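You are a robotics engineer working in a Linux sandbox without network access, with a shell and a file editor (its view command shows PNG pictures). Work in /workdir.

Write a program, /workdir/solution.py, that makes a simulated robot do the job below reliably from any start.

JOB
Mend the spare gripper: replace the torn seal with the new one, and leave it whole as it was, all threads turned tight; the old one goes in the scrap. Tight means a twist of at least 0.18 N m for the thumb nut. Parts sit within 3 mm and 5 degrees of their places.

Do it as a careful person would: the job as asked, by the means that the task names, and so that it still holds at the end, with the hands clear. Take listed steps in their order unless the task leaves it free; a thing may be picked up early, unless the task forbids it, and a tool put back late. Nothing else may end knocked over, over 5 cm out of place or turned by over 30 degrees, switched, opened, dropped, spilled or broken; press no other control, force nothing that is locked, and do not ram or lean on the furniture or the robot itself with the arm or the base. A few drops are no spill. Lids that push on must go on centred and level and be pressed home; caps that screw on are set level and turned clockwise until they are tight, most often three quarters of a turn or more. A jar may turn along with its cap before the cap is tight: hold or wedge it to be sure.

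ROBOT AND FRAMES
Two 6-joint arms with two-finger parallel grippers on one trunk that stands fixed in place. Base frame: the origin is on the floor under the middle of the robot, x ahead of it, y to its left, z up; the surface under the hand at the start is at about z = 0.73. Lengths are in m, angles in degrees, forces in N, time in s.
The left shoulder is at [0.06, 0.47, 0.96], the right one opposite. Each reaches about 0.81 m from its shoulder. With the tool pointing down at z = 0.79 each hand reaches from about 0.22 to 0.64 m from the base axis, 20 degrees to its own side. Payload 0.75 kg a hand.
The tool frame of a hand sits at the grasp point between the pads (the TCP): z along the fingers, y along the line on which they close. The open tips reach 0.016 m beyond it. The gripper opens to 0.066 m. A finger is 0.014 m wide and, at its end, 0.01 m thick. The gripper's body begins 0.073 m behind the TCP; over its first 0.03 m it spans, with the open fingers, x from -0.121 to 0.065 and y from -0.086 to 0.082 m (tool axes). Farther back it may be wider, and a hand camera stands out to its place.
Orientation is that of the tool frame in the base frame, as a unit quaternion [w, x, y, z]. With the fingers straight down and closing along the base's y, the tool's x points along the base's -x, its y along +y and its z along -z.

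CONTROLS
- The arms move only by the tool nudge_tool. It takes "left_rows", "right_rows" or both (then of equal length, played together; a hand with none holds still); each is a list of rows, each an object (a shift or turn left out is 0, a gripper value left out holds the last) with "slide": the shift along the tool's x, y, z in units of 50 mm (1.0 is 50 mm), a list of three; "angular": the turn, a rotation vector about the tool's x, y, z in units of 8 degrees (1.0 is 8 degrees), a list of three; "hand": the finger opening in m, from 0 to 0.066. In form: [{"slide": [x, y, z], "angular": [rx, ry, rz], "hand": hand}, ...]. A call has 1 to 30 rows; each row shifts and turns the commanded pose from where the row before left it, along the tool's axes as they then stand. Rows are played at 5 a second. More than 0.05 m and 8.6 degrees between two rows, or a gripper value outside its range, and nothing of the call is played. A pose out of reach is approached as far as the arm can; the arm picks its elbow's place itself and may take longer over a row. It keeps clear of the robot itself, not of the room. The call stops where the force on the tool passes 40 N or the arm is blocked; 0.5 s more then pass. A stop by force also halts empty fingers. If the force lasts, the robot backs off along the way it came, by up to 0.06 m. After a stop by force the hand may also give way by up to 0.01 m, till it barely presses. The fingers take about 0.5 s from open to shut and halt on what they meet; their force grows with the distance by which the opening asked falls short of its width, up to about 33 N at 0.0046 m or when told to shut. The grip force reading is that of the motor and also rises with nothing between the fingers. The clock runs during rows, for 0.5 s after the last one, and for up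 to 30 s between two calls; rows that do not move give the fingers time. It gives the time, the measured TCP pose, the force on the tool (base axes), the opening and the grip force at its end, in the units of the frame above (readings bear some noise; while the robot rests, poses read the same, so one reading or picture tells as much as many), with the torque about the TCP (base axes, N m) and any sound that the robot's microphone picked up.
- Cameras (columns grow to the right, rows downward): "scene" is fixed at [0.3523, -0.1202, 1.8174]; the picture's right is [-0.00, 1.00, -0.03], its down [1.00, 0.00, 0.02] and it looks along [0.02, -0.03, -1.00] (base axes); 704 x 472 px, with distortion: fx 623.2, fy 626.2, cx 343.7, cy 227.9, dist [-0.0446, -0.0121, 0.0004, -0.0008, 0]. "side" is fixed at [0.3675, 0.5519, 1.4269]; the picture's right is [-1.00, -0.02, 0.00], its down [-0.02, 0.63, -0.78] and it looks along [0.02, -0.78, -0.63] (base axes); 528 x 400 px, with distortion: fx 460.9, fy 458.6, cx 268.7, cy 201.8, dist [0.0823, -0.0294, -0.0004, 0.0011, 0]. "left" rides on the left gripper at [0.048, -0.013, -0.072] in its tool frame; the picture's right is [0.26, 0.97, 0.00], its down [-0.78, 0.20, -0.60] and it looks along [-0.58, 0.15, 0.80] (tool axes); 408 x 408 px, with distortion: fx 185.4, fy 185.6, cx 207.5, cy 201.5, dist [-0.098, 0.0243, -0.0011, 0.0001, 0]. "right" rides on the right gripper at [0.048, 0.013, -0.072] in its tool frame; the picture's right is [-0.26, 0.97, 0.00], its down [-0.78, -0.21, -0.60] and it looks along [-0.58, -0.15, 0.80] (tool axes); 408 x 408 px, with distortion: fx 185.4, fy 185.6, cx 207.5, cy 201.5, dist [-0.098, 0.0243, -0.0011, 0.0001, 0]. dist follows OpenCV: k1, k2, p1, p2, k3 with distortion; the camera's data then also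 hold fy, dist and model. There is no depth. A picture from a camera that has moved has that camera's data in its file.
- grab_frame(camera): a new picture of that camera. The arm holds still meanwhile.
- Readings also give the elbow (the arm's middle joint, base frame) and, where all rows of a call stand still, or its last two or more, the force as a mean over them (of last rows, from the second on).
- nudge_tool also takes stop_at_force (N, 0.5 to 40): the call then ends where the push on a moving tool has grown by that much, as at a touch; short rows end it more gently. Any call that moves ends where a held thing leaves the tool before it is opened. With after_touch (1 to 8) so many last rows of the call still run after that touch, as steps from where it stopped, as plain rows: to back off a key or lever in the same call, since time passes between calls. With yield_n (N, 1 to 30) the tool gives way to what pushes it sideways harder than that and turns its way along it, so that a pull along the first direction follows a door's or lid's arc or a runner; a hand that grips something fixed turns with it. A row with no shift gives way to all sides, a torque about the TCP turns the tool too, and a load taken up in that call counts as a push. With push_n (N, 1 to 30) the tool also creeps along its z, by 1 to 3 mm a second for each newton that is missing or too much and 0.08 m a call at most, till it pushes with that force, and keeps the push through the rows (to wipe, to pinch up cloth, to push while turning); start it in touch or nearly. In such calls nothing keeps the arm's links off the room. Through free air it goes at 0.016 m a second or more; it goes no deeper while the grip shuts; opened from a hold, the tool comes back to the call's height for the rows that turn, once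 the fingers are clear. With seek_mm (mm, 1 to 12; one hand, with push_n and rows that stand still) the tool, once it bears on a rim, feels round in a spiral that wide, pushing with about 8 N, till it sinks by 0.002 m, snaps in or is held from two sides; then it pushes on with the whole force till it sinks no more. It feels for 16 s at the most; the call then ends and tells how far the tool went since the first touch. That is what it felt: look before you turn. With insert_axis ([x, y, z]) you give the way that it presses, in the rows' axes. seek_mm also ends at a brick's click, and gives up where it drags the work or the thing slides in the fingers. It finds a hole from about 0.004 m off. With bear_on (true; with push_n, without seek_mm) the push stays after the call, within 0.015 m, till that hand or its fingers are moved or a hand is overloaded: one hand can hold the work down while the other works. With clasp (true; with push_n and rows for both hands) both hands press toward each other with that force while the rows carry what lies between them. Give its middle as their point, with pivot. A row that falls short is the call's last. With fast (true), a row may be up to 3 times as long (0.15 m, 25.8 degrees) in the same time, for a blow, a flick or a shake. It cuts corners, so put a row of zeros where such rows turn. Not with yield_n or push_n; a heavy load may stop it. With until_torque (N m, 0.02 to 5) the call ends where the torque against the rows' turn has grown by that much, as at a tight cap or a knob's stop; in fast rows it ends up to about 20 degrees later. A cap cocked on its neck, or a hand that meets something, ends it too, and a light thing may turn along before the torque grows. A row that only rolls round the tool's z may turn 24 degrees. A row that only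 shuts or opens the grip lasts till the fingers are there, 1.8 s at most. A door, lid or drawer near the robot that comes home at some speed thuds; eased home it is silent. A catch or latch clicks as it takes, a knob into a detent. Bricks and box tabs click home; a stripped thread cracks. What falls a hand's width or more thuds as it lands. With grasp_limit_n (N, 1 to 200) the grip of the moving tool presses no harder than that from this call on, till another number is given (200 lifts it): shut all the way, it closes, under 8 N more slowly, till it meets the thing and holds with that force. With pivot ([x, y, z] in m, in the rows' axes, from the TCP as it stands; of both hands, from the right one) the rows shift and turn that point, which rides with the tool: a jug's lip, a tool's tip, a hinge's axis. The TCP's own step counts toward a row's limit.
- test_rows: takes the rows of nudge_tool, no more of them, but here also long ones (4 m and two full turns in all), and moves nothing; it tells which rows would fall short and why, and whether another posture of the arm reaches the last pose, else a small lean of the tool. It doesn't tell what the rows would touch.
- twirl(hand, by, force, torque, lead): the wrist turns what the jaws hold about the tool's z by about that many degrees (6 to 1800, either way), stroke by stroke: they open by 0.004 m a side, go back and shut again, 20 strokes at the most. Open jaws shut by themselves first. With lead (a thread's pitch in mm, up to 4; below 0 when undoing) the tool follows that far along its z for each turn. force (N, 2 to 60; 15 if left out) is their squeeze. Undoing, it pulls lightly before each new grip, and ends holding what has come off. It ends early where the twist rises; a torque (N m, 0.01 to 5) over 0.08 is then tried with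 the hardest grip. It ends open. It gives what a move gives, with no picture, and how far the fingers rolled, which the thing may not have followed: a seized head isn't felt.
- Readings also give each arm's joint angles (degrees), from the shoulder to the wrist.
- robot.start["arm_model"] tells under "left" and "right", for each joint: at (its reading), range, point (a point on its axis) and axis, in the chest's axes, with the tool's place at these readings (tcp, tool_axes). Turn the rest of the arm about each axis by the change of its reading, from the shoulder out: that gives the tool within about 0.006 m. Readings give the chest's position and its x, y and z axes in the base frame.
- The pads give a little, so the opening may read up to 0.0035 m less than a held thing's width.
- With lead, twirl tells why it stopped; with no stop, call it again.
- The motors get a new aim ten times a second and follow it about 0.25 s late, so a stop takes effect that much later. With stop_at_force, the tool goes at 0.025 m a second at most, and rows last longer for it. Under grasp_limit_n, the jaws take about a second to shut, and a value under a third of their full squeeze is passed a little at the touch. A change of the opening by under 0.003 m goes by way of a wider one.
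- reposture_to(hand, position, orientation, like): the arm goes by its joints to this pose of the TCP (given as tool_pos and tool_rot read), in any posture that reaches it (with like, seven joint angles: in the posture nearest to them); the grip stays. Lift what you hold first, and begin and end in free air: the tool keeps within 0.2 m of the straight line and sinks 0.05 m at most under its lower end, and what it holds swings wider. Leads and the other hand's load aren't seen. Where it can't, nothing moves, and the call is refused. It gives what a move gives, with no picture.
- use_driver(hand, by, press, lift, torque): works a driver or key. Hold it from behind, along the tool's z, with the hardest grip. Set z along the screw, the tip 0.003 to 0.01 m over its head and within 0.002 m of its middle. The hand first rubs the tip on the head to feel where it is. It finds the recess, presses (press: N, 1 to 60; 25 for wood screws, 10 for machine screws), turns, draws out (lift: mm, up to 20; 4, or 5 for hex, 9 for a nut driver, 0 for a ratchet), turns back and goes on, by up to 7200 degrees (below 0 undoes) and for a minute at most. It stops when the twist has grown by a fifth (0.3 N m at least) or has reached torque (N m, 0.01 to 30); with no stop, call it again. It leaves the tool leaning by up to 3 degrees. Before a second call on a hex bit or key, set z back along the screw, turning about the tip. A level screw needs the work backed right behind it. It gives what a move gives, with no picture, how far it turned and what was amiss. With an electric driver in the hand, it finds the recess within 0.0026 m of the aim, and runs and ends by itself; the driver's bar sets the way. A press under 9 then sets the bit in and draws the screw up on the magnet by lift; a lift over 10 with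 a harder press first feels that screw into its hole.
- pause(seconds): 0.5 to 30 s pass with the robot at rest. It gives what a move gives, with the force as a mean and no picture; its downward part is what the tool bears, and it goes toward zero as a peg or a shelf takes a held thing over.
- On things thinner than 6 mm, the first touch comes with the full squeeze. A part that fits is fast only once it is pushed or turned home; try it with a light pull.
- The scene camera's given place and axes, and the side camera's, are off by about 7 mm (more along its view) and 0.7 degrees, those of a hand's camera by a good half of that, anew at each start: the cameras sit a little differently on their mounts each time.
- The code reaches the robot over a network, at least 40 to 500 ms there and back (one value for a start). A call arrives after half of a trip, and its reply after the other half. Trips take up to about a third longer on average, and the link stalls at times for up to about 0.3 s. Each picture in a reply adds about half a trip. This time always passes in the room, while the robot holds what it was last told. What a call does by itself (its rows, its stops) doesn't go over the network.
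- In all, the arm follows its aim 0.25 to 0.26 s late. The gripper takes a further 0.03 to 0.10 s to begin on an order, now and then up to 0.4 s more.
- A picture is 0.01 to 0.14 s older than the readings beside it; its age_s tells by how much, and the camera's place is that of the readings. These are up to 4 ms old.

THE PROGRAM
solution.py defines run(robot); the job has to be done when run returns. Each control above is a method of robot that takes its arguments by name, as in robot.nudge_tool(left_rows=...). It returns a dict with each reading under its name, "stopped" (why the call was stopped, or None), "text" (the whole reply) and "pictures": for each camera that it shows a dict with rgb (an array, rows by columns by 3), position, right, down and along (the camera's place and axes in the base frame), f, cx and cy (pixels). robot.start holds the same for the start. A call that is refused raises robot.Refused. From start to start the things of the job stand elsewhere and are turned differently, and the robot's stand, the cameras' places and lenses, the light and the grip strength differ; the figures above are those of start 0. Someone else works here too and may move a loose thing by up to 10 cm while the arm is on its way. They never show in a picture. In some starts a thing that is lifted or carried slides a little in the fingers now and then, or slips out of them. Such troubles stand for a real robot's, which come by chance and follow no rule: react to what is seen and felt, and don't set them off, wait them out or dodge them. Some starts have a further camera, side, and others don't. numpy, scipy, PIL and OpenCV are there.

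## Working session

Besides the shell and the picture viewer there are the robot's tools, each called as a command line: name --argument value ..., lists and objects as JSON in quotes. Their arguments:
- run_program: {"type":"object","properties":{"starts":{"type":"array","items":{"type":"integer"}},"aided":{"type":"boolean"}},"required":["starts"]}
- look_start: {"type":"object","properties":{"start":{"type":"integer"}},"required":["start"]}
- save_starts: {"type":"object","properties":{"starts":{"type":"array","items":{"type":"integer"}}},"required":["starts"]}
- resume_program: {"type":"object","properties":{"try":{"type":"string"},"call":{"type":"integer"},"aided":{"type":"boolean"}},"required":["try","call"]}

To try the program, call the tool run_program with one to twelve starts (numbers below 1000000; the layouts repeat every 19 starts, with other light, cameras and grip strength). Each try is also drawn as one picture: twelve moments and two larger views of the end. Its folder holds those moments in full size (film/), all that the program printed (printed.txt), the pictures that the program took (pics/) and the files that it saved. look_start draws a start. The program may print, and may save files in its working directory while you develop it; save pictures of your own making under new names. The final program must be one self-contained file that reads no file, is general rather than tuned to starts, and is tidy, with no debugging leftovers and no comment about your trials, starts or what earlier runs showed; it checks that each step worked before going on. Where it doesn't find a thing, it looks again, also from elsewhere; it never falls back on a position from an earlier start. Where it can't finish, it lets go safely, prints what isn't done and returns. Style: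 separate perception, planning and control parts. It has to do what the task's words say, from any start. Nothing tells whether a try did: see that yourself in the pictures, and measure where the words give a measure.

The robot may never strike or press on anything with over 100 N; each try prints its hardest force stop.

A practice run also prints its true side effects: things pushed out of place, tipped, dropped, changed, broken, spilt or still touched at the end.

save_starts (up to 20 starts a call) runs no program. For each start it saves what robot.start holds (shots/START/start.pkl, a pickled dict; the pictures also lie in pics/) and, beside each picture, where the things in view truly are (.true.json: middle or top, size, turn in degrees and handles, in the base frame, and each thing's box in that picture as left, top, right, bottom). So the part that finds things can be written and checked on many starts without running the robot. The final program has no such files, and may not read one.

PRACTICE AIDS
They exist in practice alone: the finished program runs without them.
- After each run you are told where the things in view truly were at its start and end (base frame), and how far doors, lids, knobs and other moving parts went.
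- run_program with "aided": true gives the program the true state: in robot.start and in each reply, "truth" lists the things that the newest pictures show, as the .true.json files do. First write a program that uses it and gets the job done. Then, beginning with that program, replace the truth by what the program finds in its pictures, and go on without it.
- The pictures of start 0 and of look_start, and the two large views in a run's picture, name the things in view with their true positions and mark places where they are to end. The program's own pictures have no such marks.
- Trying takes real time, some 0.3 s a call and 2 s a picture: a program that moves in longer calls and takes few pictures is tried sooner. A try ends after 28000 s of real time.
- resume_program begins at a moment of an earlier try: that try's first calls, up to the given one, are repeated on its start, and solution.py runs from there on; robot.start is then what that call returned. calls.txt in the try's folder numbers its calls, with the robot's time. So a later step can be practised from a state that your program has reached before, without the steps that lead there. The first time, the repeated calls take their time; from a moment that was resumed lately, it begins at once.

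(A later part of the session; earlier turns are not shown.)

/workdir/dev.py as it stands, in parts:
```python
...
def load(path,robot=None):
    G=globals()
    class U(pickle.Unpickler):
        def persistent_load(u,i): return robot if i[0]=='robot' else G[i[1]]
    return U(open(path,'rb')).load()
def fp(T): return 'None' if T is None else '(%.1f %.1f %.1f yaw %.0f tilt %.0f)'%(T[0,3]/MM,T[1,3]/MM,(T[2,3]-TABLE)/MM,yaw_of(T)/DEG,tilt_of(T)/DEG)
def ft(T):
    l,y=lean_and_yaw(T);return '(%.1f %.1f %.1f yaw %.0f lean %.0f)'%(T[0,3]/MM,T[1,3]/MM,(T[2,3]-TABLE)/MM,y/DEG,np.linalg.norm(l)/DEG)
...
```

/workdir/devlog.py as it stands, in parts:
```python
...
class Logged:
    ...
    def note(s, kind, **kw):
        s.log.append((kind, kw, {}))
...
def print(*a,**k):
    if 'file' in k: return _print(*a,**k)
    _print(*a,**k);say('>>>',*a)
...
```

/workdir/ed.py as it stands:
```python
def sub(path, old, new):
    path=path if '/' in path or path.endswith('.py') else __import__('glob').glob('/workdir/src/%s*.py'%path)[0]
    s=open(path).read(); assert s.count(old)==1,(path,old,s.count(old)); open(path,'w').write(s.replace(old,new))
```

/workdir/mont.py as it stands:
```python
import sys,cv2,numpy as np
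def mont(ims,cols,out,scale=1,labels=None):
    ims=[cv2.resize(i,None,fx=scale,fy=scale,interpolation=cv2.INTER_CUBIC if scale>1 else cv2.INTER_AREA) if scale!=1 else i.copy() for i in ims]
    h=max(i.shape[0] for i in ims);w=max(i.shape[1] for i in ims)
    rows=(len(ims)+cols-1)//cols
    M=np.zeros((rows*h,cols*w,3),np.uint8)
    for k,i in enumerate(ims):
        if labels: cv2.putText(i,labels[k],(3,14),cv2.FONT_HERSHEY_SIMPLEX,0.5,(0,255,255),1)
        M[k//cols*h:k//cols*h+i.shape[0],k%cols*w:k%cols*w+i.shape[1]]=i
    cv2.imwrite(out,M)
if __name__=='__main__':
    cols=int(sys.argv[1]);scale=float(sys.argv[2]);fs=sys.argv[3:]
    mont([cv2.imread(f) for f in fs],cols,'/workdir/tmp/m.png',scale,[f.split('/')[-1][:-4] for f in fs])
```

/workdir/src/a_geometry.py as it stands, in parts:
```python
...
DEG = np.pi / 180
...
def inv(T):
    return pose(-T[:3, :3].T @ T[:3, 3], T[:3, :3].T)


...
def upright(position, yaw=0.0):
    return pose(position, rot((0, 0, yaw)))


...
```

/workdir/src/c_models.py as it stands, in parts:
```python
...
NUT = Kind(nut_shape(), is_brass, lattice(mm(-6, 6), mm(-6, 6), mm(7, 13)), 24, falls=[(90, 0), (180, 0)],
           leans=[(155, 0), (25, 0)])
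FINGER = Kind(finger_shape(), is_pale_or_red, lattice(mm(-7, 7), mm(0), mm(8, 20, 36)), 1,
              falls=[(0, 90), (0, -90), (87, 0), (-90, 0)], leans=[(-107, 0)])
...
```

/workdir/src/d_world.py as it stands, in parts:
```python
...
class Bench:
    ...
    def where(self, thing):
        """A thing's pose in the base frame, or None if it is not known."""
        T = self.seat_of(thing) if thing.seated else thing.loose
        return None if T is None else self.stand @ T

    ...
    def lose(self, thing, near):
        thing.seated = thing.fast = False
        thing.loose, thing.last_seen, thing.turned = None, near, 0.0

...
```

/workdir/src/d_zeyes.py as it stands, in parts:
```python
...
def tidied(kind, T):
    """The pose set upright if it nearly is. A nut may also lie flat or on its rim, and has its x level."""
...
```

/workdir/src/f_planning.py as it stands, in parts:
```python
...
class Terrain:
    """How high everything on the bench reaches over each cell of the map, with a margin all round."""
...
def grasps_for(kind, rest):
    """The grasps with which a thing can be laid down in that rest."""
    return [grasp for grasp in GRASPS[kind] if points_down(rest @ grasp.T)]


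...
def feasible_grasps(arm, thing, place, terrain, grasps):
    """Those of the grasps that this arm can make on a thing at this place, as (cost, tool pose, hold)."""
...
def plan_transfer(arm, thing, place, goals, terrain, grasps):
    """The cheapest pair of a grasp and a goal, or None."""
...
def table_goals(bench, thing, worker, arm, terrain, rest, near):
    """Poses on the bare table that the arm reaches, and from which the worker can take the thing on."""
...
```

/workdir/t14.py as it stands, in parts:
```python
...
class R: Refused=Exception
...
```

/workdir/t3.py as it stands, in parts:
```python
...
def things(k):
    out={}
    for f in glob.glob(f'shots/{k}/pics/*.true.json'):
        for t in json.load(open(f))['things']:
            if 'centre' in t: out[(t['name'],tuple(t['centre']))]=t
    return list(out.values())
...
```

```bash
cd /workdir; cat devlog.py x_monkey.py x_ck.py x_ds.py; echo ------; cat t14.py; echo ------; cat t24.py; echo -----; cat dev.py
```

```text
import pickle as _pickle, os as _os, time as _time, traceback as _tb
np.set_printoptions(precision=2,suppress=True,linewidth=190)
def fmt(t): return '[%s | %s]'%(' '.join('%.1f'%(x/MM) for x in t[:3]),' '.join('%.1f'%(x/DEG) for x in t[3:]))
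def fp(T): return 'None' if T is None else '(%.1f %.1f %.1f yaw %.0f tilt %.0f)'%(T[0,3]/MM,T[1,3]/MM,(T[2,3]-TABLE)/MM,yaw_of(T)/DEG,tilt_of(T)/DEG)
def ft(T):
    l,y=lean_and_yaw(T);return '(%.1f %.1f %.1f yaw %.0f lean %.0f)'%(T[0,3]/MM,T[1,3]/MM,(T[2,3]-TABLE)/MM,y/DEG,np.linalg.norm(l)/DEG)
_KINDS=('PLATE','NEW_SEAL','TORN_SEAL','NUT','FINGER','TRAY')
def _dump(obj,path,robot):
    G=globals()
    class P(_pickle.Pickler):
        def persistent_id(p,o):
            if o is robot: return ('robot',)
            if isinstance(o,type) and G.get(o.__name__) is o and o.__module__==Logged.__module__: return ('cls',o.__name__)
            if isinstance(o,Kind): return ('cls',[k for k in _KINDS if G[k] is o][0])
    with open(path,'wb') as f: P(f).dump(obj)
def _load(path,robot):
    G=globals()
    class U(_pickle.Unpickler):
        def persistent_load(u,i): return robot if i[0]=='robot' else G[i[1]]
    return U(open(path,'rb')).load()
class Logged:
    def __init__(s, robot):
        s._r = robot; s.start = robot.start; s.Refused = robot.Refused; s.log = [("start", {}, s._strip(robot.start))]; s.calls=0; s.truth=robot.start.get('truth',[]); s.time=0; s.pics=0
    @staticmethod
    def _strip(r):
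        r = dict(r)
        r["pictures"] = {c: {k: v for k, v in p.items() if k != "rgb"} for c, p in (r.get("pictures") or {}).items()}
        return r
    def __getattr__(s, name):
        def call(**kw):
            s.calls+=1; r = getattr(s._r, name)(**kw); s.time=r.get('time',s.time)
            s.log.append((name, kw, s._strip(r)))
            if name=='grab_frame': s.truth=r.get('truth',[]); s.pics+=1; s.raw=r['pictures'][kw['camera']]
            if r.get('stopped') or r.get('heard'): say('  !',r.get('stopped'),r.get('heard'))
            return r
        return call
    def note(s, kind, **kw):
        s.log.append((kind, kw, {}))
    def save(s):
        _dump(s.log,"log.pkl",s)
    def checkpoint(s,name,obj):
        _dump((s.calls,obj),'ck_%s.pkl'%name,s); say('CHECKPOINT',name)
    def restore(s,path):
        s.calls,obj=_load(path,s)
        return obj
ROBOT=None
def say(*a):
    with open('dev.txt','a') as f: print('%4d %4.0f'%(ROBOT.calls,ROBOT.time) if ROBOT else '',*a,file=f)
def _after(cls,name,f):
    old=getattr(cls,name)
    def new(self,*a,**k):
        t=_time.process_time();n=ROBOT.calls if ROBOT else 0
        r=old(self,*a,**k);f(self,r,a,k,_time.process_time()-t,(ROBOT.calls if ROBOT else 0)-n);return r
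    setattr(cls,name,new)
def _before(cls,name,f):
    old=getattr(cls,name)
    def new(self,*a,**k): f(self,a,k);return old(self,*a,**k)
    setattr(cls,name,new)
_TRUE={'finger':'gripper finger','new seal':'seal','scrap tray':'scrap tray'}
def _true(thing,T):
    if not ROBOT or T is None: return ''
    c=apply(T,thing.kind.middle);ts=[t for t in ROBOT.truth if t['name']==_TRUE.get(thing.name,thing.name) and 'centre' in t]
    if not ts: return ''
    t=min(ts,key=lambda t:np.linalg.norm(c-t['centre']));return 'true-bel %s tilt %s'%((t['centre']-c)/MM,t.get('tilt'))
_last={}
_refit=refit
def refit(*a,**k):
    _last['fit']=f=_refit(*a,**k);_last.setdefault('all',[]).append(f);return f
def _fits():
    fs=[f for f in _last.pop('all',[]) if f]
    return ' '.join('m%.2f/n%.0f'%(f.match,f.count) for f in sorted(fs,key=lambda f:-f.score)[:3])
def _note(kind,view,**kw):
    if ROBOT: ROBOT.note(kind,pic=view.number,side=view.arm.side,q=view.q,mount=view.arm.mount,width=view.width_,camera=view.camera,**kw)
def _view(s,r,a,k,dt,n): s.number=ROBOT.pics if ROBOT else 0;s.width_=s.arm.width;s.raw=a[1]
_after(View,'__init__',_view)
_sight=Eyes.sight_stand
def sight_stand(s,view,*a,**k):
    before=inv(s.bench.stand)@view.camera@inv(view.arm.mount);t=_time.process_time();r=_sight(s,view,*a,**k);f=_last.get('fit')
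    seen=inv(f.T)@inv(view.arm.mount) if f else before
    say('  stand p%d'%view.number,view.arm.side,r,_fits(),'innov',fmt(np.r_[seen[:3,3]-before[:3,3],rotvec(seen[:3,:3]@before[:3,:3].T)]),'%.1fs'%(_time.process_time()-t))
    _note('stand',view,ok=r,fit=f,on={i:(t.seated,t.fast) for i,t in enumerate(s.bench.things)},stand=s.bench.stand,held=view.arm.held and (view.arm.held.thing.name,view.arm.held.T));return r
Eyes.sight_stand=sight_stand
def _loc(s,r,a,k,dt,n):
    say('  locate p%d'%a[0].number,a[1].name,fp(r),_fits(),fmt(gap(s.bench.where(a[1]),r)) if r is not None else 'expected '+fp(s.bench.where(a[1])),_true(a[1],r if r is not None else s.bench.where(a[1])))
    _note('locate',a[0],name=a[1].name,T=r,prior=s.bench.where(a[1]))
_after(Eyes,'locate',_loc)
def _search(s,r,a,k,dt,n):
    say('  search p%d'%a[0].number,a[1].name,a[4:],fp(r),_fits(),_true(a[1],r),'%.1fs'%dt);_note('search',a[0],name=a[1].name,T=r,centre=a[2],radius=a[3])
_after(Eyes,'search',_search)
_hold=Eyes.check_hold
def check_hold(s,view):
    h=view.arm.held;T=h.T;r=_hold(s,view);say('  hold p%d'%view.number,r,_fits(),fmt(gap(T,h.T)),_true(h.thing,view.arm.tool@h.T));_note('hold',view,name=h.thing.name,T=h.T,prior=T);return r
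Eyes.check_hold=check_hold
def _settle(s,r,a,k,dt,n):
    p=a[1] if len(a)>1 else np.zeros(3)
    if n or not r: say('  settle',r,n,'miss',fmt(np.r_[apply(s.tool,p)-apply(a[0],p),rotvec(s.tool[:3,:3]@a[0][:3,:3].T)]))
_after(Arm,'settle',_settle)
def _state(tag):
    def f(s,r,a,k,dt,n): say('  '+tag,'%.1f'%(a[0]/MM),'tool',ft(s.tool),'part',fp(s.tool@s.held.T) if s.held else '','F',s.force,'w %.1f'%(s.width/MM))
    return f
for _n in ('sink','stir','grip'): _after(Arm,_n,_state(_n))
_after(Arm,'roll',lambda s,r,a,k,dt,n:say('  roll %.0f'%(a[0]/DEG),'q5 %.0f'%(s.q[5]/DEG),'twist %.3f'%s.twist,ft(s.tool),'F',s.force,'w %.1f'%(s.width/MM)) if s.width<.03 else 0)
_after(Hands,'cross',lambda s,r,a,k,dt,n:say('  went',a[0].side,ft(a[0].tool),'miss',(a[0].tool[:3,3]-a[1][:3,3])/MM,'F',a[0].force))
_before(Hands,'let_go',lambda s,a,k:say('  let go',fp(a[0].tool@a[0].held.T),'F',a[0].force))
_before(Job,'bring',lambda s,a,k:(ROBOT.checkpoint('%02d'%(13-len(s.steps)),s),say('BRING',a[0].name,a[1])))
_plan_move=plan_move
def plan_move(*a):
    t=_time.process_time();p=_plan_move(*a)
    say(' plan',*((p.arm.side,'final' if p.final else '','cost %.2f'%p.cost,'from',fp(p.place),'tool',ft(p.tool),'to',fp(p.goal),'tool',ft(p.goal@inv(p.hold.T))) if p else ('NONE',)),'%.1fs'%(_time.process_time()-t));return p
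_run=run
_print=print
def print(*a,**k):
    if 'file' in k: return _print(*a,**k)
    _print(*a,**k);say('>>>',*a)
def main(robot): _run(robot)
def resume(robot,path):
    job=robot.restore(path)
    for arm in job.arms: arm.reply=robot.start
    Job.__init__=lambda s,robot:s.__dict__.update(job.__dict__)
    Job.survey=lambda s:0
    _run(robot)
def run(robot):
    global ROBOT
    ROBOT=robot=Logged(robot)
    try: main(robot)
    except Exception: print(_tb.format_exc())
    finally: robot.save();say('END',robot.pics,'pictures')

import random as _random
RATE={'thumb nut':.022,'finger':.012,'cover plate':.006,'new seal':.006,'torn seal':.006}
_send=Arm.send
_rng=_random.Random()
def _send_drop(s,rows,**o):
    if s.held and len(rows)>3 and DROPS[0]<5:
        low=apply(s.tool@s.held.T,s.held.thing.kind.hull)[:,2].min()
        for k in range(1,len(rows)-2):
            if _rng.random()<RATE[s.held.thing.name]:
                held,s.held=s.held,None;DROPS[0]+=1
                before=s.tool
                _send(s,[*rows[:k],(rows[k][0],min(OPEN,s.width+.008)),*rows[k+1:k+2]])
                at=s.tool@held.T;v=np.linalg.norm(rows[k][0][:3])/.2;vv=s.tool[:3,:3]@rows[k][0][:3]/.2
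                _send(s,[(np.zeros(6),None)]*4)
                _send(s,[(np.zeros(6),0.0),(np.zeros(6),None)])
                s.held=held
                if s.width>.006:
                    say('  !! MONKEY kept hold',held.thing.name);return _send(s,rows[k+2:],**o)
                ROBOT.grab_frame(camera='scene')
                name=_TRUE.get(held.thing.name,held.thing.name)
                say('  !! MONKEY dropped',held.thing.name,'at',fp(at),'v',vv,'now',[(np.round(np.array(t['centre'])*1e3-(0,0,730)).tolist(),t.get('tilt')) for t in ROBOT.truth if t['name']==name and 'centre' in t])
                raise Slipped(f"the {held.thing.name} slipped out of the jaws")
    return _send(s,rows,**o)
DROPS=[0]
Arm.send=_send_drop
CK='/workdir/runs/024_start26/ck_08.pkl'
NUT_I=1

def adopt(robot,path):
    """a job from a checkpoint, continued at a later call"""
    job=robot.restore(path)
    for arm in job.arms: arm.reply=robot.start
    return job
def lay(job,thing,rest,near,spin=None):
    b=job.bench;h=job.hands;arm=job.arms[0];ter=Terrain(b,thing);kind=thing.kind;place=ter.grounded(kind,b.where(thing))
    goals=[(0,upright((*near,b.level),yaw*DEG)@rest) for yaw in range(0,360,15)]
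    if spin is not None: goals=[g for g in goals if any(c<.45 for c,_,_ in feasible_grasps(arm,thing,g[1],ter,grasps_for(kind,spin)))]
    plan=plan_transfer(arm,thing,place,goals,ter,grasps_for(kind,rest))
    say('lay',plan and ft(plan.tool),plan and ft(plan.goal@inv(plan.hold.T)))
    h.take(plan)
    try: h.set_down(arm,plan.goal)
    except Trouble as e: say('TROUBLE',e);b.note(thing,plan.goal)
def truth_of(robot,job,thing):
    c=apply(job.bench.where(thing) if thing.loose is not None else job.arms[0].tool@job.arms[0].held.T,thing.kind.middle)
    return min([t for t in robot.truth if t['name']=='thumb nut'],key=lambda t:np.linalg.norm(c-t['centre']))
def shoot(robot,job,thing,out,rng):
    b=job.bench;h=job.hands;arm=job.arms[0];c=apply(b.where(thing),NUT.middle)
    for k in range(7):
        yaw=rng.uniform(-150,150)*DEG
        if k<3: v=h.look_at(arm,c+(*rng.uniform(-.1,.1,2),0),.2,yaw)
        elif k<5: v=h.look_at(arm,c,.062,yaw)
        else: v=h.look_at(arm,c+rot((0,0,yaw))@(.06,0,0),.062,yaw+np.pi*0)
        if v:
            try: out.append((v.raw,arm.side,arm.width,{**truth_of(robot,job,thing),'mode':k,'believed':b.where(thing)}))
            except ValueError: pass
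def held(robot,job,thing,out,rng):
    b=job.bench;h=job.hands;arm=job.arms[0];ter=Terrain(b,thing);place=ter.grounded(NUT,b.where(thing))
    g=[g for g in GRASPS[NUT] if (place@g.T)[2,2]<-.99]
    plan=plan_transfer(arm,thing,place,[(0,place)],ter,g);h.take(plan)
    for k in range(3):
        h.travel(arm,upright(((b.stand@thing.seat)[:3,3]+(0,0,.05)) if k else arm.tool[:3,3]+(0,0,.03),rng.uniform(-150,150)*DEG)@FLIP)
        v=arm.look();out.append((v.raw,arm.side,arm.width,{**truth_of(robot,job,thing),'mode':'held','hold':arm.held.T}))
    h.set_down(arm,plan.goal)
def main(robot):
    job=adopt(robot,CK);b=job.bench;out=[];rng=np.random.default_rng(1);nut=b.nuts[NUT_I];near=b.where(nut)[:2,3]
    try:
        shoot(robot,job,nut,out,rng);held(robot,job,nut,out,rng)
        lay(job,nut,NUT.rests[1],near,NUT.rests[2]);shoot(robot,job,nut,out,rng)
        lay(job,nut,NUT.rests[2],near);shoot(robot,job,nut,out,rng);held(robot,job,nut,out,rng)
        say('UPRIGHT AGAIN');b.lose(nut,b.where(nut)[:3,3]);job.hands.find(nut);job.advance(nut,'table');job.advance(nut,'table')
    finally: _dump((job,out,None),'views.pkl',robot)
------
"""coverage incl. raking"""
from dev import *
import sys,time
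from multiprocessing import Pool
class R: Refused=Exception
def upgrade(job):
    b=job.bench
    for t in b.things: t.__dict__.setdefault('tried',[])
    if not hasattr(b,'inland'):
        inland = np.zeros(MAP_SHAPE, np.uint8);paint(inland, np.argwhere(b.bare)[::7, ::-1], 1, 0);b.inland = cv2.erode(inland, disc(15 * MM / CELL)) > 0
    return job
def collides(b,thing,T):
    pts=apply(T,thing.kind.hull if thing.kind is NUT else thing_points(thing.kind))
    if pts[:,0].mean()<.225: return True
    for c in b.solids(thing)+[PLATFORM]:
        eq=ConvexHull(c).equations
        if ((pts@eq[:,:3].T+eq[:,3]).max(1)<-.2*MM).any(): return True
    return b.strange[cells(pts)].max()>.03
def case(a):
    run,ck,idx,rest,xy,yaw=a
    job=upgrade(load('runs/%s/ck_%02d.pkl'%(run,ck),R())[1])
    b=job.bench;thing=b.things[idx];b.lose(thing,None)
    T=b.stand@upright((*xy,0),yaw)@thing.kind.rests[rest]
    if collides(b,thing,T):
        T=shift(z=5.5*MM)@T
        if collides(b,thing,T): return -1,0
    ter=Terrain(b,thing);t=time.time()
    for k in range(3):
        b.note(thing,T)
        if any(any(feasible_grasps(arm,thing,T,ter,GRASPS[thing.kind])) for arm in job.arms): return k+1,time.time()-t
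        sw=plan_sweep(b,job.arms,thing) if k<2 else None
        if not sw: return 0 if k==0 else 4,time.time()-t
        d=sw[1][2][:3,3]-sw[1][1][:3,3];T=shift(*(d-unit(d)*9*MM))@T
        T=shift(z=b.ground(apply(T,thing.kind.middle),thing)-apply(T,thing.kind.hull)[:,2].min())@T
SET={'nut':(8,2,0),'nutside':(8,2,1),'nutflip':(8,2,2),'fing1':(11,1,1),'fing3':(11,1,3),'fing4':(11,1,4),'plate':(7,4,0),'seal':(6,6,0),'torn':(5,5,0)}
if __name__=='__main__':
  runs=sys.argv[1].split(',');names=sys.argv[2].split(',');N=int(sys.argv[3]);rows=[]
  with Pool(2) as p:
    for run in runs:
      ims=[]
      for nm in names:
        rng=np.random.default_rng(0);ck,idx,rest=SET[nm]
        cs=[(run,ck,idx,rest,(rng.normal(0,.055),rng.uniform(-.13,.13)),rng.uniform(0,6.28)) for _ in range(N)]
        r,t=np.array(p.map(case,cs,1)).T;r=r.astype(int)
        print(run,nm,'direct %d one %d two %d | none %d stuck %d'%tuple((r==k).sum() for k in(1,2,3,0,4)),'max %.0fs'%t.max(),flush=True)
        job=load('runs/%s/ck_%02d.pkl'%(run,ck),R())[1];b=job.bench;ter=Terrain(b,b.things[idx])
        im=np.repeat(np.uint8(230-np.clip(ter.height/0.2,0,1)**.4*200)[...,None],3,2)
        for c,k in zip(cs,r):
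            if k>=0: cv2.circle(im,tuple(map(int,map_pixels(apply(b.stand,[(*c[4],0)]))[0])),3,[(0,0,255),(0,170,0),(255,120,0),(255,0,255),(0,160,255)][k],-1)
        im=im[35:265,130:470].copy();cv2.putText(im,run[4:]+' '+nm,(2,12),0,.45,(255,255,255));ims.append(np.pad(im,((2,2),(2,2),(0,0))))
      rows.append(np.hstack(ims))
  cv2.imwrite('tmp/m.png',np.vstack(rows))
------
"""planner-level: from a random rest in the open to the seat"""
from dev import *
import sys,time
from multiprocessing import Pool
from t14 import collides,R
def case(a):
    run,ck,idx,rest,seed=a
    job=load('runs/%s/ck_%02d.pkl'%(run,ck),R())[1];b=job.bench;thing=b.things[idx];b.lose(thing,None);rng=np.random.default_rng(seed);ter=Terrain(b,thing)
    while True:
        T=b.stand@upright((rng.uniform(-.1,.12),rng.choice([1,-1,-1])*rng.uniform(.11,.25),0),rng.uniform(0,6.28))@thing.kind.rests[rest]
        T=tidied(thing.kind,T)
        if not collides(b,thing,T) and ter.empty[cells(T[:3,3])]>.02: break
    out='';t=time.time();p0=T[:2,3]
    for k in range(6):
        b.note(thing,T);p=plan_move(b,job.arms,thing,'seat')
        if p is None: out+=' NONE';break
        if p.final: out+=' OK';break
        T=tidied(thing.kind,p.goal)
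        if thing.kind is FINGER and T[2,2]<.9:
            best=max(thing.kind.rests[1:],key=lambda r:r[2,:3]@T[2,:3]);v=np.cross(T[:3,:3]@best[2,:3],(0,0,1));T=pose(T[:3,3],rot(v)@T[:3,:3])
        T=shift(z=b.level-apply(T,thing.kind.hull)[:,2].min())@T;out+=' %s%.0f'%(p.arm.side[0],tilt_of(T)/DEG)
    return '%s rest %d at %s:%s  %.0fs'%(run[4:],rest,np.round(p0*1e3),out,time.time()-t)
if __name__=='__main__':
  ck,idx={'nut':(8,2),'finger':(10,0)}[sys.argv[2]]
  with Pool(2) as p:
    for r in p.imap(case,[(run,ck,idx,int(rest),s) for run in sys.argv[1].split(',') for rest in sys.argv[3].split(',') for s in range(int(sys.argv[4]))]): print(r,flush=True)
-----
import glob,pickle,json,sys,os
for _f in sorted(glob.glob('/workdir/src/[a-z]_*.py')):
    exec(compile(open(_f).read(),_f,'exec'))
from mont import mont
np.set_printoptions(precision=2,suppress=True,linewidth=170)
def load_pic(path):
    d=json.load(open(path+'.json')); d['rgb']=cv2.imread(path+'.png')[:,:,::-1]
    return Picture(d)
def overlay(pic,items,scale=4,box=None,pad=15,size=None,gamma=1.0):
    outs=[Outline(pic,s,T,b) for s,T,b in items]
    px=np.concatenate([o.pixel for o in outs])
    if box is None:
        if len(px)==0: box=(0,0,pic.width,pic.height)
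        else:
            lo=np.maximum(px.min(0)-pad,0).astype(int);hi=np.minimum(px.max(0)+pad,[pic.width,pic.height]).astype(int)
            box=(lo[0],lo[1],hi[0],hi[1])
    if size: scale=size/max(box[2]-box[0],box[3]-box[1])
    im=cv2.resize(pic.rgb[box[1]:box[3],box[0]:box[2],::-1],None,fx=scale,fy=scale,interpolation=cv2.INTER_CUBIC)
    im=(255*(im/255.)**gamma).astype(np.uint8)
    cols=[(0,255,0),(255,0,255),(255,255,0),(0,128,255)]
    for k,o in enumerate(outs):
        for p in o.pixel:
            q=((p-box[:2]+.5)*scale-.5)*16
            cv2.circle(im,(int(q[0]),int(q[1])),16,cols[k%4],-1,cv2.LINE_AA,4)
    return im
def fmt(t): return '[%s | %s]'%(' '.join('%6.1f'%(x/MM) for x in t[:3]),' '.join('%5.1f'%(x/DEG) for x in t[3:]))
def qpose(p,q): return pose(p,Rotation.from_quat([q[1],q[2],q[3],q[0]]).as_matrix())
def bundle(build,par,free,groups,rounds=4,sig=0.7,prior_sd=2.0,verbose=True):
    """build(par,key)->Shape; groups: dict(T,prior,cov,views=[(pic,key,blockers)])"""
    p0=dict(par)
    for it in range(rounds):
        n=len(free);H=np.eye(n)/prior_sd**2;g=np.array([(p0[k]-par[k])/prior_sd**2 for k in free]);back=[];ss=0;sw=0
        cache={}
        for G in groups:
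            A=np.zeros((6+n,6+n));b=np.zeros(6+n)
            for pic,key,bl in G['views']:
                if key not in cache:
                    s=build(par,key);ds=[]
                    for k in free:
                        e=1e-4
                        s2=build({**par,k:par[k]+e},key)
                        if len(s2.point)!=len(s.point): e=-e;s2=build({**par,k:par[k]+e},key)
                        ds.append((s2.point-s.point)/e)
                    cache[key]=(s,np.array(ds))
                s,ds=cache[key]
                o=Outline(pic,s,G['T'],bl)
                if len(o.index)<5: continue
                ev=EdgeEvidence(pic,o,4)
                w,aim=ev.equations(np.zeros(len(o.index)),sig)
                J=np.c_[o.jacobian,np.einsum('knj,nj->nk',ds[:,o.index],o.jacobian[:,:3])]
                ss+=w@aim**2;sw+=w.sum()
                w=w/0.5**2
                A+=J.T@(J*w[:,None]);b+=J.T@(w*aim)
            P=np.linalg.inv(G['cov']);A[:6,:6]+=P;b[:6]+=P@gap(G['T'],G['prior'])
            Ai=np.linalg.inv(A[:6,:6])
            H+=A[6:,6:]-A[6:,:6]@Ai@A[:6,6:];g+=b[6:]-A[6:,:6]@Ai@b[:6]
            back.append((Ai,A[:6,6:],b[:6]))
        d=np.linalg.solve(H,g);sd=np.sqrt(np.diag(np.linalg.inv(H)))
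        for k,x in zip(free,d): par[k]+=x
        for G,(Ai,B,b) in zip(groups,back): G['T']=G['T']@step(Ai@(b-B@d))
    if verbose: print('rms %.3f n %.0f'%(np.sqrt(ss/sw),sw),' '.join('%s=%.2f(%.2f)'%(k,par[k],s) for k,s in zip(free,sd)))
    return par
def load(path,robot=None):
    G=globals()
    class U(pickle.Unpickler):
        def persistent_load(u,i): return robot if i[0]=='robot' else G[i[1]]
    return U(open(path,'rb')).load()
def fp(T): return 'None' if T is None else '(%.1f %.1f %.1f yaw %.0f tilt %.0f)'%(T[0,3]/MM,T[1,3]/MM,(T[2,3]-TABLE)/MM,yaw_of(T)/DEG,tilt_of(T)/DEG)
def ft(T):
    l,y=lean_and_yaw(T);return '(%.1f %.1f %.1f yaw %.0f lean %.0f)'%(T[0,3]/MM,T[1,3]/MM,(T[2,3]-TABLE)/MM,y/DEG,np.linalg.norm(l)/DEG)
def load_run(d):
    log=load(d+'/log.pkl')
    files=sorted(f[:-4] for f in glob.glob(d+'/pics/*.png') if not os.path.basename(f).startswith('000_'))
    k=0
    for name,kw,r in log:
        for c in (r.get('pictures') or {}):
            if name=='start': r['pictures'][c]['file']=d+'/pics/000_'+c
            else:
                assert files[k].endswith(c),(files[k],c); r['pictures'][c]['file']=files[k];k+=1
    return log
```

```bash
cd /workdir; ls runs | tr '\n' ' '; df -h /workdir | tail -1; cat pv.py; cat t21.py; cat t20.py; cat t22.py
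```

```text
002_start7 003_start0 003_start7 004_start0 005_start0 006_start0 007_start0 008_start0 009_start0 010_start0 011_start0 012_start0 013_start0 014_start7 015_start0 015_start1 015_start10 015_start11 015_start12 015_start15 015_start17 015_start18 015_start2 015_start3 015_start5 015_start8 016_start7 017_start7 018_start7 019_start7 020_start7 021_start0 021_start10 021_start12 021_start8 022_start0 022_start1 022_start11 022_start13 022_start14 022_start17 022_start2 022_start3 022_start4 022_start5 022_start6 022_start9 023_start10 023_start12 023_start15 023_start16 023_start18 023_start21 023_start23 023_start32 023_start36 023_start7 023_start8 023_start9 024_start10 024_start12 024_start13 024_start16 024_start19 024_start24 024_start26 024_start37 025_start38 025_start39 025_start40 025_start41 025_start42 025_start43 025_start44 025_start46 026_start42 027_start26 028_start26 029_start26 030_start26 /dev/vda        252G  2.9G   79G   4% /
"""usage: pv.py run cols size pN pN ... -> tmp/m.png with overlays of what was fitted"""
from dev import *
d=sys.argv[1];cols=int(sys.argv[2]);size=int(sys.argv[3])
log=load_run(d)
files=[list(r['pictures'].values())[0]['file'] for n,k,r in log if n=='grab_frame']
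KIND={'finger':FINGER,'thumb nut':NUT,'cover plate':PLATE,'torn seal':TORN_SEAL,'new seal':NEW_SEAL,'scrap tray':TRAY}
ims=[]
for p in sys.argv[4:]:
    zoom=p.endswith('z');p=int(p.rstrip('z'));pic=load_pic(files[p-1]);items=[]
    for name,kw,r in log:
        if name in('locate','search','hold') and kw['pic']==p:
            T=kw['T'] if kw['T'] is not None else kw.get('prior')
            if T is not None: items.append((KIND[kw['name']].shape,inv(kw['mount'] if name=='hold' else kw['camera'])@T,()))
    im=overlay(pic,items,size=size,box=None if zoom else (0,0,408,408)) if items else cv2.resize(pic.rgb[:,:,::-1],(size,size))
    im=np.pad(im[:size,:size],((0,max(0,size-im.shape[0])),(0,max(0,size-im.shape[1])),(0,0))).copy()
    cv2.putText(im,'p%d'%p,(5,20),0,.7,(0,255,255),2);ims.append(im)
while len(ims)%cols: ims.append(ims[0]*0)
cv2.imwrite('tmp/m.png',np.vstack([np.hstack(ims[i:i+cols]) for i in range(0,len(ims),cols)]))
"""map of direct graspability of an upright nut on the table round the fixture"""
from dev import *
import sys,time
from multiprocessing import Pool
from t14 import collides,R
def row(a):
    run,ck,idx,rest,x,ys=a
    job=load('runs/%s/ck_%02d.pkl'%(run,ck),R())[1]
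    b=job.bench;thing=b.things[idx];b.lose(thing,None);ter=Terrain(b,thing);out=[]
    for y in ys:
        T=b.stand@upright((x,y,0),0)@thing.kind.rests[rest]
        if collides(b,thing,T):
            T=shift(z=5.5*MM)@T
            if collides(b,thing,T): out.append(-1);continue
        gs=[g for g in GRASPS[thing.kind] if points_down(thing.kind.rests[rest]@g.T)]
        out.append(next((k+1 for k,arm in enumerate(job.arms) if any(feasible_grasps(arm,thing,T,ter,gs))),0))
    return out
if __name__=='__main__':
  xs=np.arange(-.18,.18,.015);ys=np.arange(-.21,.24,.015);ims=[]
  with Pool(2) as p:
    for run in sys.argv[1].split(','):
        ck,idx,rest=8,2,int(sys.argv[2])
        r=p.map(row,[(run,ck,idx,rest,x,ys) for x in xs],1)
        job=load('runs/%s/ck_%02d.pkl'%(run,ck),R())[1];b=job.bench;ter=Terrain(b,b.things[idx])
        im=np.repeat(np.uint8(230-np.clip(ter.height/0.2,0,1)**.4*200)[...,None],3,2)
        for x,ks in zip(xs,r):
            for y,k in zip(ys,ks):
                if k>=0: cv2.circle(im,tuple(map(int,map_pixels(apply(b.stand,[(x,y,0)]))[0])),2,[(0,0,255),(0,170,0),(255,120,0)][k],-1)
        im=im[25:290,80:490].copy();cv2.putText(im,run[4:],(2,12),0,.45,(255,255,255));ims.append(np.pad(im,((2,2),(2,2),(0,0))))
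  cv2.imwrite('tmp/m.png',np.vstack([np.hstack(ims[i:i+2]) for i in range(0,len(ims),2)]))
"""simulate the parking plan from ck_00 with the newer chart"""
from t14 import *
def rechart(b):
    beside=np.zeros(MAP_SHAPE,np.uint8)
    for c in b.outlines(): paint(beside,map_pixels(c),1,35*MM)
    b.bare|=b.inland&(beside>0)&(b.strange==0)
def one(run):
    job=upgrade(load('runs/%s/ck_00.pkl'%run,R())[1]);b=job.bench;rechart(b);out=[run];t=time.time()
    reserve_spots(b,*job.arms)
    for thing,dest in [*((x,'table') for x in (*b.fingers,*b.nuts,b.plate)),(b.torn,'tray'),(b.seal,'seat')]:
        p=plan_move(b,job.arms,thing,dest)
        if not p: out.append('NONE');continue
        out.append('%s%.2f'%(p.arm.side[0]+'F'*p.final,p.cost))
        if not(p.final and dest=='seat'): b.note(thing,p.goal)
    ter=Terrain(b)
    im=cv2.applyColorMap(np.uint8(np.clip(ter.height/0.2,0,1)**.5*255),cv2.COLORMAP_JET);im[(ter.height==0)&b.bare]=(200,200,200);im[(ter.height==0)&~b.bare]=(120,120,120)
    im=im[35:275,75:525].copy();cv2.putText(im,run[4:],(20,25),0,.6,(0,0,0),2)
    return ' '.join(out)+' %.0fs'%(time.time()-t),np.pad(im,((2,2),(2,2),(0,0)))
if __name__=='__main__':
    runs=['022_start%d'%i for i in (0,1,2,3,4,5,6,11,13,14,17)]+['023_start%d'%i for i in (7,8,9,10,12,15,16,18,36)]
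    ims=[]
    with Pool(2) as p:
        for s,im in p.imap(one,runs): print(s,flush=True);ims.append(im)
    cv2.imwrite('tmp/m.png',np.vstack([np.hstack(ims[i:i+4]) for i in range(0,20,4)]))
"""offline search on saved views"""
from dev import *
import sys,time
class R: Refused=Exception
def views(run):
    job,out,truth=load('runs/%s/views.pkl'%run,R())
    for raw,side,width,t in out:
        arm=[a for a in job.arms if a.side==side][0];arm.reply={**arm.reply,side+'_gripper_width':width}
        yield job,View(arm,raw),t
if __name__=='__main__':
  ims=[]
  for job,v,t in views(sys.argv[1]):
    b=job.bench;thing=b.nuts[0] if t['name']=='thumb nut' else b.fingers[0];c=np.array(t['centre'])
    for o in b.nuts+b.fingers: b.lose(o,c)
    px=v.picture.project(apply(inv(v.camera),c[None]))[0];d=apply(inv(v.camera),c)[2];r=int((25 if thing.kind is NUT else 55)*MM*185/d)
    res=[job.hands.eyes.search(v,thing,c,.03,l) for l in(False,True)]
    print(t['name'],t['tilt'],'d %.0f'%(d/MM),*[None if T is None else 'tilt %.0f err %s'%(tilt_of(T)/DEG,(c-apply(T,thing.kind.middle))/MM) for T in res])
    x,y=int(px[0]),int(px[1]);box=(max(x-r,0),max(y-r,0),min(x+r,408),min(y+r,408))
    if box[2]>box[0]+5 and box[3]>box[1]+5:
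        im=overlay(v.picture,[(thing.kind.shape,inv(v.camera)@T,()) for T in res[1:] if T is not None] or [(thing.kind.shape,shift(z=-1),())],box=box,size=150)
        ims.append(np.pad(im,((0,152-im.shape[0]),(0,152-im.shape[1]),(0,0))))
  while len(ims)%9: ims.append(ims[0]*0)
  cv2.imwrite('tmp/m.png',np.vstack([np.hstack(ims[i:i+9]) for i in range(0,len(ims),9)]))
```

```bash
cd /workdir; cat > t25.py <<'EOF'
from dev import *
import sys,time
from t14 import collides,R
job=load('runs/024_start26/ck_08.pkl',R())[1];b=job.bench;thing=b.things[2];b.lose(thing,None);ter=Terrain(b,thing)
print('stand',fp(b.stand),[ (t.name,fp(b.where(t))) for t in b.things])
T=tidied(NUT,upright((.33,-.38,b.level))@NUT.rests[2]);b.note(thing,T)
arm=job.arms[0]
rest=NUT.rests[1];gs=grasps_for(NUT,rest)
t=time.time()
fg=list(feasible_grasps(arm,thing,T,ter,gs));print(len(fg),time.time()-t)
for c,X,h in fg: print('%.2f'%c,ft(X),'tail %.0f'%(np.arcsin(X[2,0])/DEG))
goals=table_goals(b,thing,arm,arm,ter,rest,T[:3,3]);print(len(goals),time.time()-t)
for c,g in goals[:100]: print('%.2f'%c,np.round(g[:2,3]*1e3),'axis az %.0f'%(np.arctan2(g[1,2],g[0,2])/DEG),end=' | ')
p=plan_transfer(arm,thing,T,goals,ter,gs);print(p)
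EOF
python3 t25.py
```

```text
stand (356.6 -132.3 -2.6 yaw 0 tilt 0) [('finger', '(483.0 -222.0 -2.6 yaw -121 tilt 0)'), ('finger', '(489.9 -143.2 -2.6 yaw 180 tilt 0)'), ('thumb nut', 'None'), ('thumb nut', '(330.2 -439.6 -2.6 yaw -0 tilt 0)'), ('cover plate', '(356.6 -132.3 119.4 yaw 0 tilt 0)'), ('torn seal', '(451.1 -402.1 0.3 yaw -2 tilt 0)'), ('new seal', '(356.6 -132.3 109.4 yaw 0 tilt 0)'), ('scrap tray', '(451.4 -401.9 -2.6 yaw 0 tilt 0)')]
13 0.0139007568359375
0.31 (330.0 -390.6 15.2 yaw 90 lean 42) tail -42
0.34 (340.2 -382.7 15.2 yaw 165 lean 42) tail -42
0.23 (330.0 -388.1 15.1 yaw -90 lean 35) tail 35
0.24 (327.9 -387.9 15.1 yaw -105 lean 35) tail 35
0.23 (327.9 -372.1 15.1 yaw 105 lean 35) tail 35
0.26 (330.0 -388.5 15.6 yaw 90 lean 35) tail -35
0.30 (327.8 -388.2 15.6 yaw 75 lean 35) tail -35
0.24 (327.8 -371.8 15.6 yaw -75 lean 35) tail -35
0.24 (330.0 -371.5 15.6 yaw -90 lean 35) tail -35
0.26 (332.2 -371.8 15.6 yaw -105 lean 35) tail -35
0.32 (338.2 -382.2 15.6 yaw 165 lean 35) tail -35
0.29 (337.4 -384.3 15.6 yaw 150 lean 35) tail -35
0.24 (332.2 -388.2 15.6 yaw 105 lean 35) tail -35
87 4.115789413452148
0.40 [ 570. -372.] axis az -90 | 0.43 [ 310. -518.] axis az 90 | 0.46 [ 286. -507.] axis az 60 | 0.47 [ 570. -352.] axis az -90 | 0.48 [ 590. -362.] axis az -90 | 0.52 [ 253. -426.] axis az -30 | 0.52 [ 330. -518.] axis az 90 | 0.53 [ 310. -498.] axis az 90 | 0.54 [ 263. -484.] axis az 30 | 0.54 [ 286. -487.] axis az 60 | 0.55 [ 614. -383.] axis az -120 | 0.55 [ 580. -488.] axis az 90 | 0.55 [ 580. -458.] axis az 90 | 0.55 [ 286. -527.] axis az 60 | 0.56 [ 330. -538.] axis az 90 | 0.57 [ 600. -498.] axis az 90 | 0.58 [ 556. -333.] axis az -60 | 0.59 [ 253. -406.] axis az -30 | 0.59 [ 310. -538.] axis az 90 | 0.59 [ 266. -487.] axis az 60 | 0.60 [ 263.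 -544.] axis az 30 | 0.62 [ 570. -528.] axis az 90 | 0.62 [ 580. -508.] axis az 90 | 0.62 [ 614. -363.] axis az -120 | 0.62 [ 266. -243.] axis az -60 | 0.63 [ 600. -518.] axis az 90 | 0.63 [ 286. -547.] axis az 60 | 0.64 [ 330. -498.] axis az 90 | 0.64 [ 580. -332.] axis az -90 | 0.65 [ 330. -558.] axis az 90 | 0.66 [ 556. -313.] axis az -60 | 0.66 [ 276. -407.] axis az 60 | 0.67 [ 330. -362.] axis az -90 | 0.68 [ 310. -558.] axis az 90 | 0.68 [ 286. -373.] axis az -60 | 0.69 [ 610. -362.] axis az -90 | 0.73 [ 624. -457.] axis az 120 | 0.74 [ 624. -477.] axis az 120 | 0.74 [ 253. -386.] axis az -30 | 0.74 [ 590. -382.] axis az -90 | 0.76 [ 600. -342.] axis az -90 | 0.77 [ 590. -538.] axis az 90 | 0.78 [ 354. -507.] axis az 120 | 0.78 [ 604. -457.] axis az 120 | 0.78 [ 604. -477.] axis az 120 | 0.79 [ 290. -508.] axis az 90 | 0.80 [ 256. -437.] axis az 60 | 0.80 [ 604. -497.] axis az 120 | 0.81 [ 256. -457.] axis az 60 | 0.82 [ 560. -332.] axis az -90 | 0.83 [ 354. -527.] axis az 120 | 0.84 [ 560. -508.] axis az 90 | 0.84 [ 323. -514.] axis az 30 | 0.86 [ 263. -504.] axis az 30 | 0.86 [ 266. -527.] axis az 60 | 0.86 [ 604. -517.] axis az 120 | 0.88 [ 256. -417.] axis az 60 | 0.88 [ 263. -524.] axis az 30 | 0.89 [ 266. -547.] axis az 60 | 0.89 [ 276. -467.] axis az 60 | 0.90 [ 290. -548.] axis az 90 | 0.90 [ 560. -312.] axis az -90 | 0.90 [ 290. -528.] axis az 90 | 0.90 [ 354. -547.] axis az 120 | 0.90 [ 343. -524.] axis az 30 | 0.91 [ 546. -353.] axis az -60 | 0.91 [ 386. -567.] axis az 60 | 0.92 [ 610. -382.] axis az -90 | 0.92 [ 604. -343.] axis az -120 | 0.92 [ 266. -507.] axis az 60 | 0.93 [ 546. -373.] axis az -60 | 0.94 [ 276. -427.] axis az 60 | 0.95 [ 286. -567.] axis az 60 | 0.96 [ 290. -488.] axis az 90 | 0.97 [ 290. -388.] axis az 90 | 0.97 [ 256. -397.] axis az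 60 | 0.98 [ 546. -527.] axis az 60 | 0.98 [ 266. -567.] axis az 60 | 0.98 [ 354. -567.] axis az 120 | 0.99 [ 290. -568.] axis az 90 | 0.99 [ 243. -554.] axis az 30 | 0.99 [ 350. -568.] axis az 90 | 1.01 [ 406. -233.] axis az -60 | 1.03 [ 290. -372.] axis az -90 | 1.05 [ 577. -524.] axis az 150 | 1.07 [ 323. -366.] axis az -30 | 1.08 [ 557. -524.] axis az 150 | <dev.Plan object at 0x7f2f3641b4d0>
```

```bash
cd /workdir; cat > e10.py <<'EOF'
from ed import sub
sub('f_planning','LEANS = (0, 12, 20, 28, 35, 42, 50, 58, 66, 78, 90, 102, 114, 122, 130, 138, 145, 152, 166, 180)','LEANS = (0, 12, 20, 28, 35, 42, 49, 55, 66, 78, 90, 102, 114, 125, 131, 138, 145, 152, 166, 180)')
sub('f_planning','0.15 * (50 < lean < 130 or lean > 145)','0.15 * (55 < lean < 125 or lean > 145)')
sub('f_planning','''    """Where the hand would have to lean too far on to its back, a small thing is let go tilted and drops into place."""
    kind, T = hold.thing.kind, goal @ inv(hold.T)
    angle = min(np.arcsin(T[2, 0]) - 27 * DEG, 0 if kind.slab else (20 if kind is NUT and goal[2, 2] > 0.9 else 12) * DEG)
    if angle <= 0:
        return goal
''','''    """Where the hand would have to lean far, a small thing is let go tilted and drops into place."""
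    kind, T = hold.thing.kind, goal @ inv(hold.T)
    lean, most = np.arcsin(T[2, 0]), {NUT: 20 * DEG, FINGER: 12 * DEG}.get(kind, 0)
    angle = np.clip(lean - np.clip(lean, -38 * DEG, 27 * DEG), -most, most)
    if not angle:
        return goal
''')
EOF
python3 e10.py; time python3 t24.py 024_start19,024_start26,025_start46,024_start37 nut 2 2
```

```text
start19 rest 2 at [ 454. -244.]: r180 r107 r90 r0 OK  25s
start19 rest 2 at [ 427. -259.]: r110 r90 r0 OK  12s
start26 rest 2 at [ 397. -248.]: r180 r107 r90 r0 OK  26s
start26 rest 2 at [ 370. -262.]: r110 r90 r0 OK  11s
start46 rest 2 at [487. 109.]: l180 r110 r90 r0 OK  29s
start46 rest 2 at [375.  -1.]: r110 r90 r0 OK  15s
start37 rest 2 at [ 408. -291.]: r110 r90 r0 OK  14s
start37 rest 2 at [ 380. -306.]: r110 r90 r0 OK  12s
real	1m17.876s
user	2m24.915s
sys	0m0.186s
```

```bash
cd /workdir; python3 - <<'EOF'
from ed import sub
sub('d_zeyes','abs(axis[2]) < np.sin(16 * DEG)','abs(axis[2]) < np.sin(24 * DEG)')
EOF
time python3 t24.py 024_start19,024_start26,025_start46,024_start37,024_start10,024_start12 nut 2,1 2;  time python3 t24.py 024_start19,024_start26 finger 1,2,3,4 1
```

```text
start19 rest 2 at [ 454. -244.]: r180 r90 r0 OK  20s
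start19 rest 2 at [ 427. -259.]: r90 r0 OK  7s
start19 rest 1 at [ 453. -236.]: r0 OK  1s
start19 rest 1 at [ 429. -251.]: NONE  0s
start26 rest 2 at [ 397. -248.]: r180 r90 r0 OK  23s
start26 rest 2 at [ 370. -262.]: r90 r0 OK  7s
start26 rest 1 at [ 396. -240.]: r0 OK  0s
start26 rest 1 at [ 372. -255.]: NONE  0s
start46 rest 2 at [487. 109.]: l180 r90 r0 OK  25s
start46 rest 2 at [375.  -1.]: r90 r0 OK  10s
start46 rest 1 at [492. 102.]: l0 OK  1s
start46 rest 1 at [371.  -7.]: l0 OK  1s
start37 rest 2 at [ 408. -291.]: r90 r0 OK  7s
start37 rest 2 at [ 380. -306.]: r90 r0 OK  7s
start37 rest 1 at [ 407. -283.]: r0 OK  0s
start37 rest 1 at [ 383. -298.]: NONE  0s
start10 rest 2 at [ 398. -248.]: r180 r90 r0 OK  23s
start10 rest 2 at [ 370. -262.]: r90 r0 OK  6s
start10 rest 1 at [ 397. -240.]: r0 OK  0s
start10 rest 1 at [ 373. -254.]: NONE  0s
start12 rest 2 at [ 400. -247.]: r180 r90 r0 OK  30s
start12 rest 2 at [ 372. -262.]: r90 r0 OK  10s
start12 rest 1 at [ 399. -239.]: r0 OK  2s
start12 rest 1 at [ 375. -254.]: NONE  0s
start19 rest 1 at [ 416. -246.]: NONE  0s
start19 rest 2 at [ 494. -237.]: NONE  0s
start19 rest 3 at [514.  80.]: l87 r0 OK  1s
start19 rest 4 at [465. 141.]: l90 r0 OK  1s
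start26 rest 1 at [ 357. -251.]: r90 r0 OK  3s
start26 rest 2 at [ 435. -242.]: NONE  0s
start26 rest 3 at [ 249. -325.]: NONE  0s
start26 rest 4 at [ 266. -401.]: NONE  0s
real	1m33.549s
user	3m0.052s
sys	0m0.270s

real	0m4.549s
user	0m5.850s
sys	0m0.139s
```

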